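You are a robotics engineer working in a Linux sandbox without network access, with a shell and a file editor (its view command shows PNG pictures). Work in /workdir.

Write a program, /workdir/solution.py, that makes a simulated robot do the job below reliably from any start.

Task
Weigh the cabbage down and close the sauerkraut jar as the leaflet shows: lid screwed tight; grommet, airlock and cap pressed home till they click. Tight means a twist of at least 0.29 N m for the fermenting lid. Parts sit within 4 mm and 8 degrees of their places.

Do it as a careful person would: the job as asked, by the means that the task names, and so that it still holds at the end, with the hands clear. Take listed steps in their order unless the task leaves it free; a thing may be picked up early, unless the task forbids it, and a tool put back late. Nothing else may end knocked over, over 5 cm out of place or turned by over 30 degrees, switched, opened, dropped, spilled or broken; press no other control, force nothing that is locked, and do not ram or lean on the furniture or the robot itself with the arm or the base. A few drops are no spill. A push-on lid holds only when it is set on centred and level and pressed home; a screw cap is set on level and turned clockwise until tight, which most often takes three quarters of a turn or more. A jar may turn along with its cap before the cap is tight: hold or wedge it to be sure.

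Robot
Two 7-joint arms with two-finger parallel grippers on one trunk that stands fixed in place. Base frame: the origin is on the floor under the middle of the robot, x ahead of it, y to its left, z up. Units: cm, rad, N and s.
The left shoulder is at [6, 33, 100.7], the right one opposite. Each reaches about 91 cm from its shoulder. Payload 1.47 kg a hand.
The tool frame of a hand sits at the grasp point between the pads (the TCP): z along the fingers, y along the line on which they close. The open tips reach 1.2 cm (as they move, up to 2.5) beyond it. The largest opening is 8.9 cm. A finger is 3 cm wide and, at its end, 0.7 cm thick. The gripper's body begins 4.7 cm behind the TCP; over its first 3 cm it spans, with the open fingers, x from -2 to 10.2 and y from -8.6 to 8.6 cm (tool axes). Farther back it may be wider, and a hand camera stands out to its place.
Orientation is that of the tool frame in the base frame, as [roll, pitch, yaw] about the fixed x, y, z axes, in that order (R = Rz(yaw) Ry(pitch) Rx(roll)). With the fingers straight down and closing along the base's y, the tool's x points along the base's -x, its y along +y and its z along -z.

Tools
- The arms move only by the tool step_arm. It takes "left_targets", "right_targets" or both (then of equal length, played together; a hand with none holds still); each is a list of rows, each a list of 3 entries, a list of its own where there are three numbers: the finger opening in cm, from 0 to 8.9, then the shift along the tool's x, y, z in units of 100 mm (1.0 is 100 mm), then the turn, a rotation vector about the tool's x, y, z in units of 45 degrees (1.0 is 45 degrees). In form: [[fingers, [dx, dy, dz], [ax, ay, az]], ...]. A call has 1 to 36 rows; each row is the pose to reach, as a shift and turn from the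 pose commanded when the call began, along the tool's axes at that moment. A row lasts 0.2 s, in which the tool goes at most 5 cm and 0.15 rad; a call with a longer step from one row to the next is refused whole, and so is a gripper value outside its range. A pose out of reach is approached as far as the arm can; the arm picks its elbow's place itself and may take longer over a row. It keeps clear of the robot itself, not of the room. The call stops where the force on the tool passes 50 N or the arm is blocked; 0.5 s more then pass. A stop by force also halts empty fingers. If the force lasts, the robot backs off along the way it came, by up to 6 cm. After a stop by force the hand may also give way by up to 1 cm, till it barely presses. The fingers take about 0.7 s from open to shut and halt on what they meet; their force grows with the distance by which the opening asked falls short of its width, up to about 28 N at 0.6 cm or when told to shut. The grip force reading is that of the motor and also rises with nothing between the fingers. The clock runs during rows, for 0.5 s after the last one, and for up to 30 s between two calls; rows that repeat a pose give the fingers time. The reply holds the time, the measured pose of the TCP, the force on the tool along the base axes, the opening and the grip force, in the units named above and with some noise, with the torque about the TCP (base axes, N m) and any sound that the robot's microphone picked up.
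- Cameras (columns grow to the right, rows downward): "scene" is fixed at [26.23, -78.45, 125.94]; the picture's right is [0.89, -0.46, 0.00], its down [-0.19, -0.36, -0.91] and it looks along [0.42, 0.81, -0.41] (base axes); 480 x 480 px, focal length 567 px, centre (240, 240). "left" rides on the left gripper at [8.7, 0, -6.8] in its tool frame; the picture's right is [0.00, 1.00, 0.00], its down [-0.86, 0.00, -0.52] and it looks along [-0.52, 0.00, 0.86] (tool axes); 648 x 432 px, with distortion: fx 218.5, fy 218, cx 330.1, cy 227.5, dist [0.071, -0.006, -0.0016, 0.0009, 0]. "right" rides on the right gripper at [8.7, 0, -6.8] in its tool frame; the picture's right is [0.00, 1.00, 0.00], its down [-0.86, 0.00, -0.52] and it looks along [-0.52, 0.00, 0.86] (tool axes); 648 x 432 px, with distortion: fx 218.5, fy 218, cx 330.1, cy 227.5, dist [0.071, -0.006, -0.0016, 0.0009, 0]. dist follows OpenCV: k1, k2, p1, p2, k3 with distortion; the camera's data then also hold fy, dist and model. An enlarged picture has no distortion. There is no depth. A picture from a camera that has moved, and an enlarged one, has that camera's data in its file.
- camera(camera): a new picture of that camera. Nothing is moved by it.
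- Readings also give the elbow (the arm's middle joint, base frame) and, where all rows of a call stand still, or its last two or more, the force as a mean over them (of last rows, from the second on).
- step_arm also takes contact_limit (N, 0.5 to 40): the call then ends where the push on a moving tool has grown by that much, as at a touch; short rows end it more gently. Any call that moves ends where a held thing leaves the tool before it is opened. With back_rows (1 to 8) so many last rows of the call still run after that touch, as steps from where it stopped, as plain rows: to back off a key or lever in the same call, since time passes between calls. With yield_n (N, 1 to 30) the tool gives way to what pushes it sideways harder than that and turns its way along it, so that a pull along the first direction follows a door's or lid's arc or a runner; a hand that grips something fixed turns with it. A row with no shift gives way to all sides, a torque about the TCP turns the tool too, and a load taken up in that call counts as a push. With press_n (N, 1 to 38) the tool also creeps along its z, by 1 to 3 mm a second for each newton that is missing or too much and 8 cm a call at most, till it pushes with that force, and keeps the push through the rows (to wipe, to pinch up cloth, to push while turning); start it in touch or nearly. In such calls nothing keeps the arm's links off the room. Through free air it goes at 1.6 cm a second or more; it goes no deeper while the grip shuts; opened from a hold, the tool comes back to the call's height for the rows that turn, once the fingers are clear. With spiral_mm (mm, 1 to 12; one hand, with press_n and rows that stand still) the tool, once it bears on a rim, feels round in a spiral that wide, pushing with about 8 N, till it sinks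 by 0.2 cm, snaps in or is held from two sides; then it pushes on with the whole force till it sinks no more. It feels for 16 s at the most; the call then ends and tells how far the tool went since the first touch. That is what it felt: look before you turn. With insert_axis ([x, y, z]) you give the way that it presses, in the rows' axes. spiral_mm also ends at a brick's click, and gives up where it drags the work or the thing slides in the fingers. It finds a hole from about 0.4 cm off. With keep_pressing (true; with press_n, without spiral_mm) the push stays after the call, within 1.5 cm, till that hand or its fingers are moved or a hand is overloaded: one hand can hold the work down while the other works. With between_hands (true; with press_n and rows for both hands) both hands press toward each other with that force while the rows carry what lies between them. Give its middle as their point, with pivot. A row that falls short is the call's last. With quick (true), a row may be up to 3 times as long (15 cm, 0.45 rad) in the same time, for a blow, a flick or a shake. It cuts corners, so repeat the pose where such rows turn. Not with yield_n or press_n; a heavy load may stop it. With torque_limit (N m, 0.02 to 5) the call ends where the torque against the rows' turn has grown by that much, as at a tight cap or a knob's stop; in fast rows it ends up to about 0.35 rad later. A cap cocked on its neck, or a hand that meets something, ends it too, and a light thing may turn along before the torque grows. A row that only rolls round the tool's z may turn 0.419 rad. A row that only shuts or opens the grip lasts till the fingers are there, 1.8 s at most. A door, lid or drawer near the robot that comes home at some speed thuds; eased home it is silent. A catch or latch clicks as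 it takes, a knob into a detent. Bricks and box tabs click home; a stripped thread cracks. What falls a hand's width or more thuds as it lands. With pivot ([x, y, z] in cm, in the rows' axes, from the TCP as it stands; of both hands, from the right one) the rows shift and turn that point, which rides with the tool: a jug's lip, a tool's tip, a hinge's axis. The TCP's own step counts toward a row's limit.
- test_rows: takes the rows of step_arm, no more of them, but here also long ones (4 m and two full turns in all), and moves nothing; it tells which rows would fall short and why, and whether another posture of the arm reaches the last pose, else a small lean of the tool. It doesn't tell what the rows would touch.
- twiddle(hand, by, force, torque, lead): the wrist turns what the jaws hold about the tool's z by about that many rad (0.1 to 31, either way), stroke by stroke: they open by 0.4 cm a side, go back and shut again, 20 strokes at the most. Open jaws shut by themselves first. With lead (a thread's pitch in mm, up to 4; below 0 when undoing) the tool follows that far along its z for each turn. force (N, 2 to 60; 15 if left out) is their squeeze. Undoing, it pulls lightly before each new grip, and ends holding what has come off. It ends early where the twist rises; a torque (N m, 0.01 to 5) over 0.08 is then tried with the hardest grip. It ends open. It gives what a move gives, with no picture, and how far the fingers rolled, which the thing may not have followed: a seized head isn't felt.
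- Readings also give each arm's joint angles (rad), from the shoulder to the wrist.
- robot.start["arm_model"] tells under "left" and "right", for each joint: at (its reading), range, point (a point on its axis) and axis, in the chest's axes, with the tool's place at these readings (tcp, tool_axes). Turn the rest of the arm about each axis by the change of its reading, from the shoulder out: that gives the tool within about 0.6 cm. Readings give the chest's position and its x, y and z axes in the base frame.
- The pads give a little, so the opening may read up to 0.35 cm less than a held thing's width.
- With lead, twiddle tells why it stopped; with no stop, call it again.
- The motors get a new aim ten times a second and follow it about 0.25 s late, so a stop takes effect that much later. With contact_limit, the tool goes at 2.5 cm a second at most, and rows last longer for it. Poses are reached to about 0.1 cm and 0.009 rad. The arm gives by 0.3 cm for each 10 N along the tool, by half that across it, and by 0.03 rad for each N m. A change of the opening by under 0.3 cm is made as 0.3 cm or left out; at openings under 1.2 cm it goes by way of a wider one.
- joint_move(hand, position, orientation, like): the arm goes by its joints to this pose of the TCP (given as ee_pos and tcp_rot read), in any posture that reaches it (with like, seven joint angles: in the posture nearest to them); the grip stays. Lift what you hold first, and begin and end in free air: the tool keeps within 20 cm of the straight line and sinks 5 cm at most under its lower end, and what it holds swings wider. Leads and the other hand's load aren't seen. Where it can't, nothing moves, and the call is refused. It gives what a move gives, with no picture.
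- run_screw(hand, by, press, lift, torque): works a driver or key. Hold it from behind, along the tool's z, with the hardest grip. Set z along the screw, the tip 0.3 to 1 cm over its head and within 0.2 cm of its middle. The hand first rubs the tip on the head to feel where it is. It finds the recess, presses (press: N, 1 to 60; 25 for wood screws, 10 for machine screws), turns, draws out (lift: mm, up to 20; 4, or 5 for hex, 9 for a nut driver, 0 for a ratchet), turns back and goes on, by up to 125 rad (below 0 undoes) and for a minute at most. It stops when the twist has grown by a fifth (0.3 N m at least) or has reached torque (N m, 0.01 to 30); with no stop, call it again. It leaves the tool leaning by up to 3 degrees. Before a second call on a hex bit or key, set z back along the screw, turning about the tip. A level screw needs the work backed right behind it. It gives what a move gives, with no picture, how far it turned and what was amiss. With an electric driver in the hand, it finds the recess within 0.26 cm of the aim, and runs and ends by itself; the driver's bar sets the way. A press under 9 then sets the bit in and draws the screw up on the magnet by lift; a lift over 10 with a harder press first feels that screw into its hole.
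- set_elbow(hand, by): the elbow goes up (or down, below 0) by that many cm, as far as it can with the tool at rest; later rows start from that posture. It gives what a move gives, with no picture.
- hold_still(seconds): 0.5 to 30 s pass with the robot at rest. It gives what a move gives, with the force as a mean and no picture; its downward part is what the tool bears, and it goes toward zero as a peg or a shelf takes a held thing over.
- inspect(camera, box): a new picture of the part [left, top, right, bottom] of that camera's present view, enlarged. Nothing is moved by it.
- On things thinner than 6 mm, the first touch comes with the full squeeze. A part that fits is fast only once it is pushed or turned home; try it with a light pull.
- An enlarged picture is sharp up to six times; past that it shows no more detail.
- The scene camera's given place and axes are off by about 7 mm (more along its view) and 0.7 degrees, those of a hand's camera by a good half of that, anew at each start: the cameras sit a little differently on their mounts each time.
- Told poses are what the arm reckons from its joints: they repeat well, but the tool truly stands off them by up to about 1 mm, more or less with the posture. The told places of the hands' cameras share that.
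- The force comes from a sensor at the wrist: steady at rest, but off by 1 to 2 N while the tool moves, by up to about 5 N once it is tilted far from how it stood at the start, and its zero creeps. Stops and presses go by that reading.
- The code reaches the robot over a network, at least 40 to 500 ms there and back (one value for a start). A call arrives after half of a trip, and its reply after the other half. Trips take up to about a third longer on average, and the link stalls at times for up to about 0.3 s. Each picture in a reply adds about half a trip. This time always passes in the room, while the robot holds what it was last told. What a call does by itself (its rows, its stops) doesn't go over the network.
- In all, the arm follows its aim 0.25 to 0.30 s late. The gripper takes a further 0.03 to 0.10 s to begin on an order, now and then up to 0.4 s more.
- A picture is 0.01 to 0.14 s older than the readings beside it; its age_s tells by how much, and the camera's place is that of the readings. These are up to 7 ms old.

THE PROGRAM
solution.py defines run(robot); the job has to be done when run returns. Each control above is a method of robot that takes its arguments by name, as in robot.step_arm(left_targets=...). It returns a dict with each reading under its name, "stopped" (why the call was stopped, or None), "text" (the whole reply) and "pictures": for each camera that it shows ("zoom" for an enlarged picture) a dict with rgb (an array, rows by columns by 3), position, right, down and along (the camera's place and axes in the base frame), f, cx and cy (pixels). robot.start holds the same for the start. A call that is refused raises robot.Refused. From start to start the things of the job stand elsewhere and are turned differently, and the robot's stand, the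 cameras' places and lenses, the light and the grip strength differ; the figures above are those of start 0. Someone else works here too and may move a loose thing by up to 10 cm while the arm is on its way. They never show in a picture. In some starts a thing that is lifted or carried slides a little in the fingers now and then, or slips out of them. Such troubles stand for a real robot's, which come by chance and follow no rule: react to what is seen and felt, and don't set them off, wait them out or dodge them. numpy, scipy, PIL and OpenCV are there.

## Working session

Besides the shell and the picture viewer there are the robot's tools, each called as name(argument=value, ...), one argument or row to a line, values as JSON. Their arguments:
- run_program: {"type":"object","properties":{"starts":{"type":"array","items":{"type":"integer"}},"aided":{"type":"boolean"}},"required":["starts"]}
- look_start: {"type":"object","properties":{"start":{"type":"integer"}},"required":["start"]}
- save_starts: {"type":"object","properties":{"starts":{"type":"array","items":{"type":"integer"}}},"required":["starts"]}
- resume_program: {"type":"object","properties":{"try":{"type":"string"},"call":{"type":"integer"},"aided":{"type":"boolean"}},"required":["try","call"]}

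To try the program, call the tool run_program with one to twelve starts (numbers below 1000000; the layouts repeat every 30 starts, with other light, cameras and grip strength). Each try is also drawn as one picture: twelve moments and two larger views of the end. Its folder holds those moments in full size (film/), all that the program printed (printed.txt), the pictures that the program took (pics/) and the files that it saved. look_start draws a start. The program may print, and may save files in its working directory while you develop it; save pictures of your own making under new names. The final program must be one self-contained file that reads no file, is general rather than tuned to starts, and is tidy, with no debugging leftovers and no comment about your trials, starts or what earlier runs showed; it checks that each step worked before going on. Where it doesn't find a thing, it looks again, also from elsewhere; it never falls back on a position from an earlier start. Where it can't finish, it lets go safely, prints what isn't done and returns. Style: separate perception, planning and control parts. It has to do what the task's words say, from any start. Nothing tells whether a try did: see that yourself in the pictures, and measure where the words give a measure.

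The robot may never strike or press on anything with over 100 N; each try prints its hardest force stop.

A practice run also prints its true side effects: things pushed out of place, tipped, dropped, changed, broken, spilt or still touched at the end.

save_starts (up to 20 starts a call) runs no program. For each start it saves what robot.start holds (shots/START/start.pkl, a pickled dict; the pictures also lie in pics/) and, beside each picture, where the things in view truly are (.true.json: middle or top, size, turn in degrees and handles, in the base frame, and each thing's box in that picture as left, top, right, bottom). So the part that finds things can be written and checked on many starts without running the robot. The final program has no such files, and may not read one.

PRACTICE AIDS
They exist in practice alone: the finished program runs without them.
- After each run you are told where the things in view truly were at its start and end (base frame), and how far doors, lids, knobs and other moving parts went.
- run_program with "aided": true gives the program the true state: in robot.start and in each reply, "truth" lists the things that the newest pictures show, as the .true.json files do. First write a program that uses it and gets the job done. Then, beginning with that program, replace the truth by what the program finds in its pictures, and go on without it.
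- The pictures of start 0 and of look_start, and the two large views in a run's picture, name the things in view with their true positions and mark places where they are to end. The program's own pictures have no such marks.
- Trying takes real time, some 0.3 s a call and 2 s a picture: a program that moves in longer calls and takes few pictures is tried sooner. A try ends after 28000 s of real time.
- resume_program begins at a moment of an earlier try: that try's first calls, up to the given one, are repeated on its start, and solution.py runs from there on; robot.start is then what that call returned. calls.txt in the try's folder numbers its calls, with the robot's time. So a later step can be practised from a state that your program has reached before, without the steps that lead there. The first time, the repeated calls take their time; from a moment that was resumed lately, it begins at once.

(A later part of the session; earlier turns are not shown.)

View /workdir/tmp/a.png

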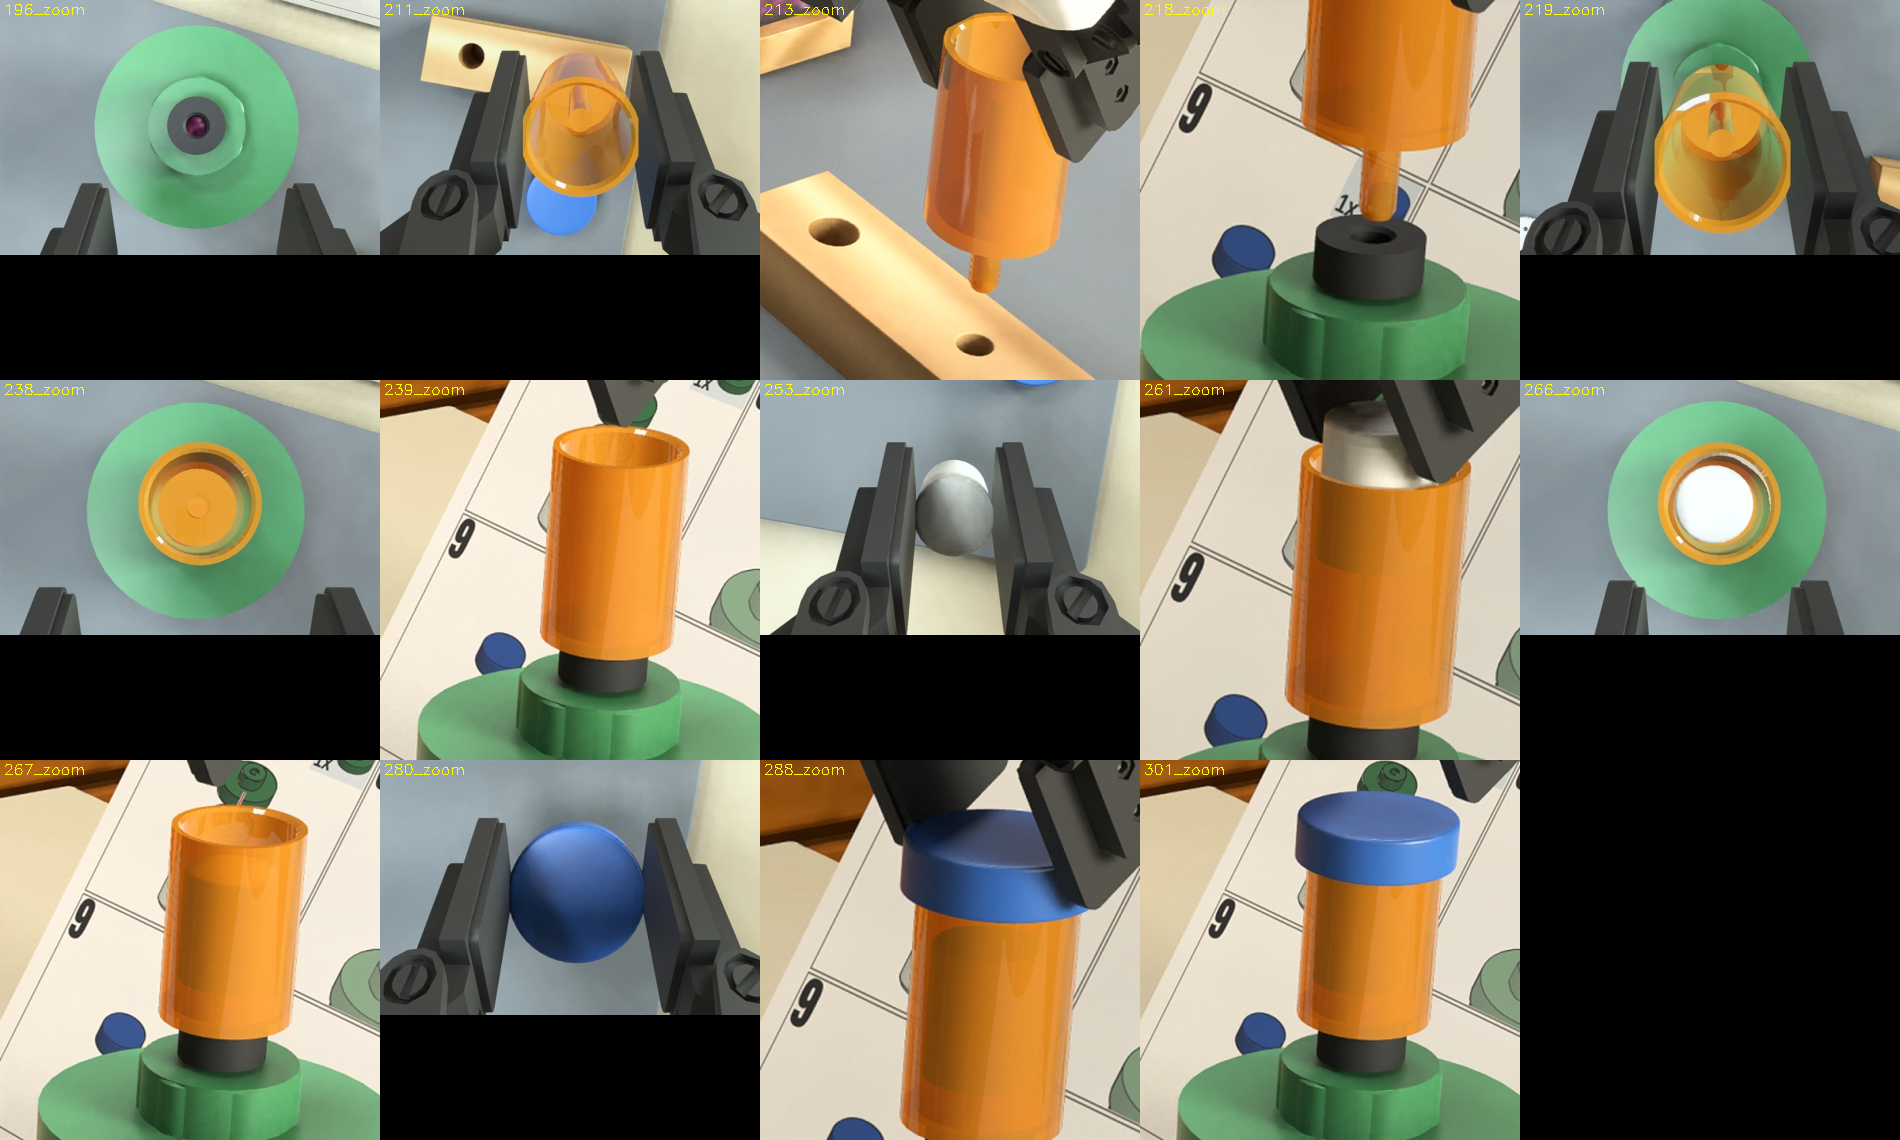

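```bash
cd /workdir; ls; ls runs; cat tmp/base.py
```

```text
pics
runs
shots
solution.py
start0
tmp
002_start0
004_start1
005_start0
006_start11
007_start11
008_start11
009_start11
010_start11
011_start0
012_start0
013_start0
014_start0
015_start0
016_start0
017_start0
import numpy as np, cv2, pickle
from scipy.spatial.transform import Rotation as Rot

def tool_R(heading, lean):
    """fingers lean outward along heading, camera on the far (upper) side"""
    return Rot.from_euler('z',heading).as_matrix() @ Rot.from_euler('y',-lean).as_matrix() @ np.diag([1.,-1,-1])

class Kin:
    def __init__(s, start, hand):
        m=start['arm_model'][hand]
        C=np.array(start['chest axes']).T; c=np.array(start['chest position'])
        s.at=np.array(m['at']); s.rng=np.array(m['range'])
        s.pt=np.array(m['point'])@C.T+c; s.ax=np.array(m['axis'])@C.T
        s.ax/=np.linalg.norm(s.ax,axis=1)[:,None]
        s.tcp=C@np.array(m['tcp'])+c; s.R=C@np.array(m['tool_axes']).T
    def fk(s,q):
        R=np.eye(3); t=np.zeros(3); P=[];A=[]
        for i in range(7):
            P.append(R@s.pt[i]+t); A.append(R@s.ax[i])
            Ri=Rot.from_rotvec(s.ax[i]*(q[i]-s.at[i])).as_matrix()
            t=t+R@(s.pt[i]-Ri@s.pt[i]); R=R@Ri
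        return R@s.tcp+t, R@s.R, np.array(P), np.array(A)
    def ik(s,p,R,q0,it=200):
        q=np.array(q0,float)
        for _ in range(it):
            pp,RR,P,A=s.fk(q)
            e=np.r_[p-pp, 30*Rot.from_matrix(R@RR.T).as_rotvec()]
            if np.linalg.norm(e)<.01: break
            J=np.r_[np.cross(A,pp-P).T,30*A.T]
            dq=J.T@np.linalg.solve(J@J.T+4*np.eye(6),e)
            dq*=min(1,.2/np.abs(dq).max())
            q=np.clip(q+dq,s.rng[:,0]+.02,s.rng[:,1]-.02)
        return q,np.linalg.norm(e)

class Arm:
    def __init__(s, robot, hand):
        s.r=robot; s.h=hand; s.last=robot.start; s.grip=8.9
        s.sync()
    def sync(s):
        s.p,s.R=s.meas()
    def meas(s):
        return np.array(s.last[s.h+'_ee_pos']), Rot.from_euler('xyz',s.last[s.h+'_tcp_rot']).as_matrix()
    def rows(s,p,R,step=4.0,turn=.13,grip=None,hold=0):
        g=s.grip if grip is None else grip
        d=s.R.T@(p-s.p); w=Rot.from_matrix(s.R.T@R).as_rotvec()
        n=int(max(1,np.ceil(np.linalg.norm(d)/step),np.ceil(np.linalg.norm(w)/turn)))
        return [[g,list(d*min(k,n)/n/10),list(w*min(k,n)/n/(np.pi/4))] for k in range(1,n+1+hold)]
    def go(s,p=None,R=None,step=4.0,turn=.13,grip=None,hold=0,**kw):
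        p=s.p if p is None else np.array(p,float); R=s.R if R is None else R
        rows=s.rows(p,R,step,turn,grip,hold)
        if grip is not None: s.grip=grip
        s.last=s.r.step_arm(**{s.h+'_targets':rows},**kw)
        s.p,s.R=p,R; s.want=(p,R)
        if s.last["stopped"] or "press_n" in kw or np.linalg.norm(s.meas()[0]-p)>.3: s.sync()
        return s.last
    def show(s,tag=''):
        p,R=s.meas(); L=s.last; h=s.h
        print(tag,'t',L['time_s'],'p',p,'F',L[h+'_wrist_force'],'T',L[h+'_wrist_torque'],'w',L[h+'_grip_width'],L[h+'_gripper_force'],'STOP' if L['stopped'] else '')
        extra=[l for l in L['text'].split('\n') if not l.startswith(('left_','right_','chest','time_s','right joints allow','left joints allow'))]
        if extra: print('     ',[e.replace('the force on the tool changed by as much as was asked','CONTACT').split('; the comm')[0] for e in extra])

def proj(pic,P):
    d=np.atleast_2d(P)-pic['position']
    x=d@pic['right']/(d@pic['along']); y=d@pic['down']/(d@pic['along'])
    if 'dist' in pic:
        k1,k2,p1,p2,k3=pic['dist']; r2=x*x+y*y; f=1+k1*r2+k2*r2*r2+k3*r2**3
        x,y=x*f+2*p1*x*y+p2*(r2+2*x*x), y*f+p1*(r2+2*y*y)+2*p2*x*y
    return np.c_[pic['f']*x+pic['cx'], pic.get('fy',pic['f'])*y+pic['cy']]
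def handcam(A):
    p,R=A.meas()
    return dict(position=p+R@[8.62,0,-6.82],right=R@[0,1,0],down=R@[-.8563,0,-.5165],along=R@[-.5165,0,.8563],f=218.5,fy=218.,cx=330.1,cy=227.5,dist=[0.071,-0.006,-0.0016,0.0009,0])
def zoom_at(A,P,rad):
    c=handcam(A); u=proj(c,np.array(P,float))[0]
    r=rad*218.5/((np.array(P)-c['position'])@c['along'])
    box=[int(max(0,u[0]-r*1.5)),int(max(0,u[1]-r)),int(min(648,u[0]+r*1.5)),int(min(432,u[1]+r))]
    return A.r.inspect(camera=A.h,box=box)
D=np.radians
def eul(R): return [float(v) for v in Rot.from_matrix(R).as_euler('xyz')]
def ready(robot):
    L=Arm(robot,'left'); L.go([35,48,110]); 
    A=Arm(robot,'right')
    A.last=robot.joint_move(hand='right',position=[62,-15,100],orientation=eul(tool_R(D(15),D(31))),like=[0.3,0.2,0,1.7,0,0.6,0]);A.sync();A.show('jm')
    return A,L
def tipL(g): return 2.6-(4.95-np.sqrt(4.95**2-(g/2-1)**2))
def tcp_for(axis_pt,R,g,u0=-.15,v0=0):
    """TCP that puts the fingers' low corner at axis_pt (+u0 along heading)"""
    y=R[:,1]; u=np.cross([0,0,1.],y); u/=np.linalg.norm(u)
    lean=np.arccos(min(1,-R[2,2]))
    return np.array(axis_pt,float)+u0*u+v0*y-tipL(g)*R[:,2]+1.5*min(1,lean/.5)*R[:,0]
def truth(A,names=None,cam='scene'):
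    r=A.r.camera(camera=cam)
    for t in r['truth']:
        if names is None or t['name'] in names: print('   TRUE',t['name'],t.get('centre'),t.get('yaw'),t.get('tilt'),t.get('foot_top_z'))
UP=np.array([0,0,1.])
def pick(A,P,h,lean,w,op,u0=-.15,v0=0,safe=95,sq=.7):
    R=tool_R(D(h),D(lean)); p=tcp_for(P,R,w,u0,v0)
    A.go([A.p[0],A.p[1],max(A.p[2],safe)])
    A.go([p[0],p[1],safe],R,grip=op)
    A.go(p+UP*3); A.go(p,step=.5,contact_limit=5); A.show('down')
    A.go(grip=max(0,w-sq),hold=2); A.show('grip')
    A.go(p+UP*3,step=1); A.show('lift')
    return p
def where(A,name,cam='scene'):
    r=A.r.camera(camera=cam)
    return [t for t in r['truth'] if t['name']==name]
def side(A,P,r):
    if not hasattr(A,'sc'): A.sc=A.r.camera(camera='scene')['pictures']['scene']
    sc=A.sc
    P=np.array(P,float); u=proj(sc,P)[0]; k=r*sc['f']/((P-sc['position'])@sc['along'])
    A.r.inspect(camera='scene',box=[int(max(0,u[0]-k)),int(max(0,u[1]-k)),int(min(480,u[0]+k)),int(min(480,u[1]+k))])
def pickn(A,name,dz,h,lean,w,op,safe=90,**kw):
    for k in range(4):
        t=where(A,name)[0]; P=np.array(t['centre']); 
        A.go([A.p[0],A.p[1],max(A.p[2],safe)]); A.go([P[0],P[1],safe],tool_R(D(h),D(lean)),grip=op)
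        A.go([P[0],P[1],t['foot_top_z'][1]+5])
        t=where(A,name,'right')[0]; P=np.array(t['centre']); P[2]=t['foot_top_z'][0]+dz
        pick(A,P,h,lean,w,op,safe=A.p[2],**kw)
        if A.last['right_gripper_force']>2 and A.last['right_grip_width']>w*.5 and not A.last['stopped']: 
            t=where(A,name,'right')[0]; print('  held',t)
            return np.array([*t['centre'][:2],t['foot_top_z'][0]])-A.meas()[0]
def Rz(a): return Rot.from_euler('z',a).as_matrix()
def arc(A,C,ang,dz=0,dstep=.06,**kw):
    n=int(np.ceil(abs(ang)/dstep)); rows=[]
    for k in range(1,n+1):
        Q=Rz(ang*k/n); p=C+Q@(A.p-C)+UP*dz*k/n; R=Q@A.R
        rows.append([A.grip,list(A.R.T@(p-A.p)/10),list(Rot.from_matrix(A.R.T@R).as_rotvec()/(np.pi/4))])
    A.last=A.r.step_arm(right_targets=rows,**kw); A.p,A.R=p,R
    if A.last['stopped'] or 'press_n' in kw or np.linalg.norm(A.meas()[0]-p)>.3: A.sync()
def head(A): y=A.R[:,1]; u=np.cross(UP,y); return np.degrees(np.arctan2(u[1],u[0]))
class Spy:
    def __init__(s,r): s._r=r; s.start=r.start; s.Refused=r.Refused
    def __getattr__(s,n):
        f=getattr(s._r,n)
        def g(**kw):
            r=f(**kw)
            for l in r['text'].split('\n'):
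                if any(w in l.lower() for w in('sound','click','thud','heard','crack')): print('   SOUND',n,l)
            return r
        return g
def pressin(A,name,forces=(8,12,16,20,24)):
    for f in forces:
        A.go(hold=7,press_n=f,insert_axis=list(A.R.T@-UP),yield_n=1.5); A.show(f'press {f}'); truth(A,[name],'right')
        if 'snap' in A.last['text']: break
def offs(A,name):
    t=where(A,name,'right')[0]; print('   held',t['tilt']); return np.array([*t['centre'][:2],t['foot_top_z'][0]])-A.meas()[0]
```

```bash
cd /workdir; wc -l solution.py tmp/base.py; tail -n +$(( $(wc -l < tmp/base.py) + 1 )) solution.py; cat tmp/pr.sh; cat runs/017_start0/printed.txt | cut -c1-260 | head -120
```

```text
  176 solution.py
  145 tmp/base.py
  321 total

J=np.array([81.5,-9,0])
def run(robot):
    robot=Spy(robot)
    A=Arm(robot,'right'); A.grip=1.5; A.show('start')
    pressin(A,'rubber grommet')
    A.go(grip=3.4,hold=2); A.show('open'); A.go(A.p+UP*3); A.show('up3'); A.sync(); A.go(A.p+UP*1); A.show('up1')
    A.go([77.5,-10.2,96],tool_R(D(17),D(31)),grip=5); zoom_at(A,J+UP*90,5.5)
    off=pickn(A,'airlock cup',5.0,10,31,3.4,5.5,safe=96)
    A.go(A.p+UP*1); zoom_at(A,A.p+off+UP*7,4); side(A,A.p+off+UP*3,5)
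    A.go([A.p[0],A.p[1],101]); off=offs(A,'airlock cup'); p=J+UP*90.6-off
    A.go(p+UP*1.5); A.go(p+UP*.6); A.show('over'); side(A,J+UP*92,4); zoom_at(A,A.p+off+UP*5,4)
    A.go(p-UP*2,step=.1,contact_limit=3); A.show('touch'); truth(A,['airlock cup'],'right')
    pressin(A,'airlock cup')
    A.go(grip=5,hold=2); A.show('open'); A.go(A.p+UP*4); A.show('up4'); A.sync(); truth(A,['airlock cup','rubber grommet','sauerkraut jar'])
    A.go([77.5,-10.2,101],tool_R(D(17),D(31))); A.show('look'); zoom_at(A,J+UP*95,4); side(A,J+UP*93,5)
    top=where(A,'airlock cup')[0]['foot_top_z'][1]
    off=pickn(A,'float bell',2.1,10,31,2.4,4.5,safe=101)
    zoom_at(A,A.p+off+UP*3,4)
    A.go([A.p[0],A.p[1],103]); off=offs(A,'float bell'); p=J+UP*top-off
    A.go(p+UP*1.5); A.go(p+UP*.6); A.show('over'); 
    A.go(p-UP*2.5,step=.1,contact_limit=2); A.show('touch'); truth(A,['float bell'],'right'); side(A,J+UP*94,4)
    A.go(grip=3,hold=2); A.show('open'); A.go(A.p+UP*4); truth(A,['float bell','airlock cup'])
    A.go([77.5,-10.2,101],tool_R(D(17),D(31))); A.show('look'); zoom_at(A,J+UP*95,4); side(A,J+UP*93,5)
    off=pickn(A,'dust cap',.15,10,31,4.1,6,safe=101)
    zoom_at(A,A.p+off+UP*1.2,4)
    A.go([A.p[0],A.p[1],102]); off=offs(A,'dust cap'); p=J+UP*top-off
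    A.go(p+UP*1.5); A.go(p+UP*.6); A.show('over'); 
    A.go(p-UP*2,step=.1,contact_limit=2); A.show('touch'); truth(A,['dust cap'],'right'); side(A,J+UP*95,4)
    pressin(A,'dust cap')
    A.go(grip=5.5,hold=2); A.show('open'); A.go(A.p+UP*4); truth(A); side(A,J+UP*93,5)
#!/bin/bash
# compact print of a run's log
sed -e 's/ q \[.*//' -e 's/err \[[^]]*\] \[[^]]*\] //' -e 's/the force on the tool changed by as much as was asked/CONTACT/' -e 's/; the commanded pose.*//' $1/printed.txt | cut -c1-${2:-200}
start t 192.8 p [81.4  -8.97 93.5 ] F [-0.6, -0.8, 0.0] T [0.0, -0.01, 0.02] w 2.11 28.5 STOP
      ['stopped in row 11 (right hand): CONTACT']
press 8 t 195.0 p [81.38 -9.01 92.78] F [-0.8, -0.4, 5.2] T [-0.07, 0.01, -0.02] w 2.11 28.1 
   TRUE rubber grommet [81.5, -9.0, 89.8] -67.0 0 [88.8, 90.7]
press 12 t 197.3 p [81.38 -9.02 92.77] F [-1.6, -1.2, 11.7] T [-0.08, 0.06, -0.02] w 2.11 28.6 
   TRUE rubber grommet [81.5, -9.0, 89.8] -67.0 1 [88.8, 90.7]
press 16 t 199.6 p [81.35 -9.03 92.77] F [-0.8, -1.1, 15.6] T [-0.07, 0.01, -0.01] w 2.11 27.9 
   TRUE rubber grommet [81.5, -9.0, 89.8] -67.0 1 [88.8, 90.7]
press 20 t 201.9 p [81.33 -9.04 92.75] F [-1.4, -0.5, 19.4] T [-0.1, -0.01, -0.04] w 2.11 28.0 
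   TRUE rubber grommet [81.5, -9.0, 89.7] -67.0 1 [88.8, 90.7]
press 24 t 204.2 p [81.31 -9.06 92.76] F [-0.8, -0.8, 24.4] T [-0.06, -0.06, -0.01] w 2.11 27.5 
   TRUE rubber grommet [81.5, -9.0, 89.7] -67.0 1 [88.8, 90.7]
open t 206.6 p [81.3  -9.06 92.8 ] F [-0.4, 0.3, -0.1] T [-0.05, -0.04, -0.03] w 3.46 0.0 
up3 t 207.4 p [80.97 -9.2  92.94] F [-0.1, 0.4, 0.0] T [-0.06, 0.01, -0.04] w 3.46 0.1 
up1 t 208.2 p [81.   -9.21 93.84] F [-0.3, 0.1, -0.3] T [-0.03, -0.05, -0.01] w 3.46 0.1 
down t 219.6 p [ 73.89 -30.86  83.23] F [-0.3, 0.4, 0.0] T [-0.07, -0.03, -0.03] w 5.5 0.0 
grip t 221.2 p [ 73.87 -30.85  83.23] F [-0.3, 0.5, 0.0] T [-0.08, -0.02, -0.04] w 3.36 27.5 
lift t 223.1 p [ 73.85 -30.86  86.16] F [-0.1, 0.5, -0.4] T [-0.08, -0.03, -0.05] w 3.36 27.3 
  held {'name': 'airlock cup', 'centre': [73.9, -30.8, 81.9], 'size': [3.4, 3.4, 7.3], 'yaw': -90.0, 'tilt': 0, 'foot_top_z': [78.2, 85.5]}
   held 0
over t 230.1 p [81.42 -9.15 99.13] F [-0.3, 0.2, 0.0] T [-0.03, -0.02, -0.02] w 3.36 27.0 
touch t 236.1 p [81.47 -9.1  96.71] F [-0.2, 0.1, 2.6] T [-0.04, 0.03, -0.01] w 3.36 26.9 
   TRUE airlock cup [81.6, -9.1, 92.4] -90.0 0 [88.7, 96.1]
press 8 t 238.4 p [81.45 -9.08 96.69] F [-1.0, 0.1, 8.0] T [-0.03, 0.11, 0.0] w 3.36 27.0 
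   TRUE airlock cup [81.6, -9.0, 92.4] -90.0 0 [88.7, 96.1]
press 12 t 240.7 p [81.4  -9.1  96.69] F [-0.8, 0.2, 11.4] T [-0.12, 0.07, -0.04] w 3.36 27.2 
   TRUE airlock cup [81.5, -9.0, 92.4] -90.0 1 [88.7, 96.1]
press 16 t 243.0 p [81.36 -9.11 96.68] F [-1.2, 0.5, 15.4] T [-0.11, 0.1, -0.04] w 3.36 27.6 
   TRUE airlock cup [81.5, -9.0, 92.4] -90.0 1 [88.7, 96.1]
press 20 t 245.3 p [81.3  -9.08 96.65] F [-1.2, -0.2, 19.2] T [-0.11, 0.05, -0.04] w 3.36 26.9 
   TRUE airlock cup [81.5, -9.0, 92.4] -90.0 1 [88.7, 96.1]
press 24 t 247.6 p [81.25 -9.1  96.63] F [-1.7, 0.1, 24.0] T [-0.12, 0.05, -0.05] w 3.36 27.1 
   TRUE airlock cup [81.5, -9.0, 92.3] -90.0 2 [88.6, 96.1]
open t 249.9 p [81.27 -9.13 96.73] F [-0.4, 0.5, 0.1] T [-0.08, -0.03, -0.05] w 4.96 0.1 
up4 t 251.0 p [81.13 -9.26 97.84] F [0.0, 0.9, 0.2] T [-0.14, 0.0, -0.08] w 4.96 0.1 
   TRUE rubber grommet [81.5, -9.0, 89.8] -68.0 0 [88.8, 90.7]
   TRUE airlock cup [81.6, -9.0, 92.4] -91.0 0 [88.8, 96.1]
   TRUE sauerkraut jar [81.5, -9.0, 81.3] -94.0 0 [75.0, 87.6]
look t 252.3 p [ 77.46 -10.11 100.97] F [0.3, 0.7, 0.1] T [-0.12, 0.06, -0.04] w 4.96 0.0 
down t 261.3 p [ 59.76 -28.84  80.01] F [0.3, 0.5, 0.5] T [-0.08, 0.06, -0.04] w 4.48 0.0 
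grip t 263.2 p [ 59.74 -28.84  79.97] F [-0.2, 0.7, 0.2] T [-0.11, 0.0, -0.06] w 2.37 27.8 
lift t 264.4 p [ 59.7  -28.89  82.99] F [0.0, 0.4, -0.2] T [-0.06, 0.0, -0.03] w 2.37 27.4 
  held {'name': 'float bell', 'centre': [59.9, -28.8, 79.5], 'size': [2.4, 2.4, 3.0], 'yaw': -90.0, 'tilt': 1, 'foot_top_z': [78.0, 81.1]}
   held 1
over t 270.9 p [ 81.27  -8.99 101.62] F [-0.4, 0.2, 0.0] T [-0.04, -0.03, -0.02] w 2.37 27.0 
touch t 277.3 p [81.29 -8.98 98.97] F [-0.1, 0.6, 1.0] T [-0.09, 0.0, -0.04] w 2.37 27.4 STOP
      ['stopped in row 29 (right hand): CONTACT']
   TRUE float bell [81.5, -8.9, 95.5] -90.0 1 [94.0, 97.0]
open t 278.9 p [81.29 -8.98 98.97] F [0.1, 0.1, 0.3] T [-0.04, 0.04, -0.01] w 3.01 0.0 
   TRUE float bell [81.5, -8.8, 93.4] -92.0 0 [91.9, 94.9]
   TRUE airlock cup [81.6, -9.0, 92.4] -91.0 0 [88.8, 96.1]
look t 281.6 p [ 77.54 -10.16 101.38] F [-0.3, 0.2, -0.2] T [-0.04, -0.05, -0.02] w 3.01 0.1 
down t 292.8 p [ 66.39 -31.18  78.09] F [-0.2, 0.2, 0.2] T [-0.05, -0.01, -0.03] w 6.02 0.0 
grip t 294.4 p [ 66.39 -31.18  78.1 ] F [-0.2, 0.2, 0.1] T [-0.03, -0.01, -0.02] w 4.03 27.2 
lift t 295.6 p [ 66.32 -31.22  81.05] F [-0.7, 0.4, -0.2] T [-0.07, -0.09, -0.06] w 4.03 27.3 
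  held {'name': 'dust cap', 'centre': [66.4, -31.2, 78.6], 'size': [4.1, 4.1, 1.2], 'yaw': -90.0, 'tilt': 0, 'foot_top_z': [78.0, 79.2]}
   held 0
over t 300.7 p [81.4  -9.11 99.83] F [-0.4, 0.4, 0.1] T [-0.07, -0.03, -0.03] w 4.03 27.3 
touch t 303.3 p [81.41 -9.1  99.17] F [-0.1, 0.8, 0.8] T [-0.12, -0.04, -0.06] w 4.03 27.3 STOP
      ['stopped in row 10 (right hand): CONTACT']
   TRUE dust cap [81.5, -9.1, 96.7] -90.0 0 [96.0, 97.3]
press 8 t 305.7 p [81.5  -9.01 99.07] F [0.3, 0.8, 7.1] T [-0.02, -0.14, -0.04] w 4.03 27.4 
   TRUE dust cap [81.6, -9.0, 96.6] -90.0 1 [95.9, 97.2]
press 12 t 308.0 p [81.53 -8.96 99.04] F [0.9, 1.4, 11.4] T [0.06, -0.15, -0.05] w 4.03 27.5 
   TRUE dust cap [81.7, -8.9, 96.5] -90.0 2 [95.8, 97.2]
press 16 t 310.3 p [81.62 -8.76 98.89] F [1.0, 2.3, 14.4] T [0.17, -0.21, -0.03] w 4.03 27.3 
   TRUE dust cap [81.8, -8.7, 96.4] -90.0 3 [95.6, 97.1]
   SOUND step_arm heard: snap
press 20 t 312.6 p [81.62 -9.07 98.19] F [-0.8, -3.2, 17.5] T [-0.3, 0.06, 0.0] w 4.03 27.5 
      ['heard: snap']
   TRUE dust cap [81.7, -9.0, 95.7] -90.0 2 [95.0, 96.4]
open t 314.5 p [81.64 -9.02 98.16] F [-0.5, 0.5, 0.3] T [-0.09, -0.03, -0.05] w 5.44 0.1 
   TRUE press disc [62.5, 3.5, 76.7] -90.0 0 [75.0, 78.5]
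   TRUE half weight [62.5, 12.4, 76.5] -90.0 0 [75.0, 78.0]
   TRUE half weight [73.0, 12.4, 76.5] -90.0 0 [75.0, 78.0]
   TRUE float bell [81.4, -8.8, 93.4] -96.0 0 [91.9, 94.9]
   TRUE fermenting lid [81.5, -9.0, 88.0] 105.0 0 [86.4, 89.6]
   TRUE rubber grommet [81.5, -9.0, 89.8] -69.0 0 [88.8, 90.7]
   TRUE airlock cup [81.5, -9.0, 92.4] -94.0 0 [88.8, 96.1]
   TRUE dust cap [81.5, -9.0, 95.8] -89.0 0 [95.2, 96.4]
   TRUE sauerkraut jar [81.5, -9.0, 81.3] -94.0 0 [75.0, 87.6]
   TRUE slate slab [73.5, -9.0, 75.7] -90.0 0 [74.0, 77.4]
   TRUE airlock leaflet [103.0, -1.0, 87.3] -88.0 0 [74.0, 100.5]
```

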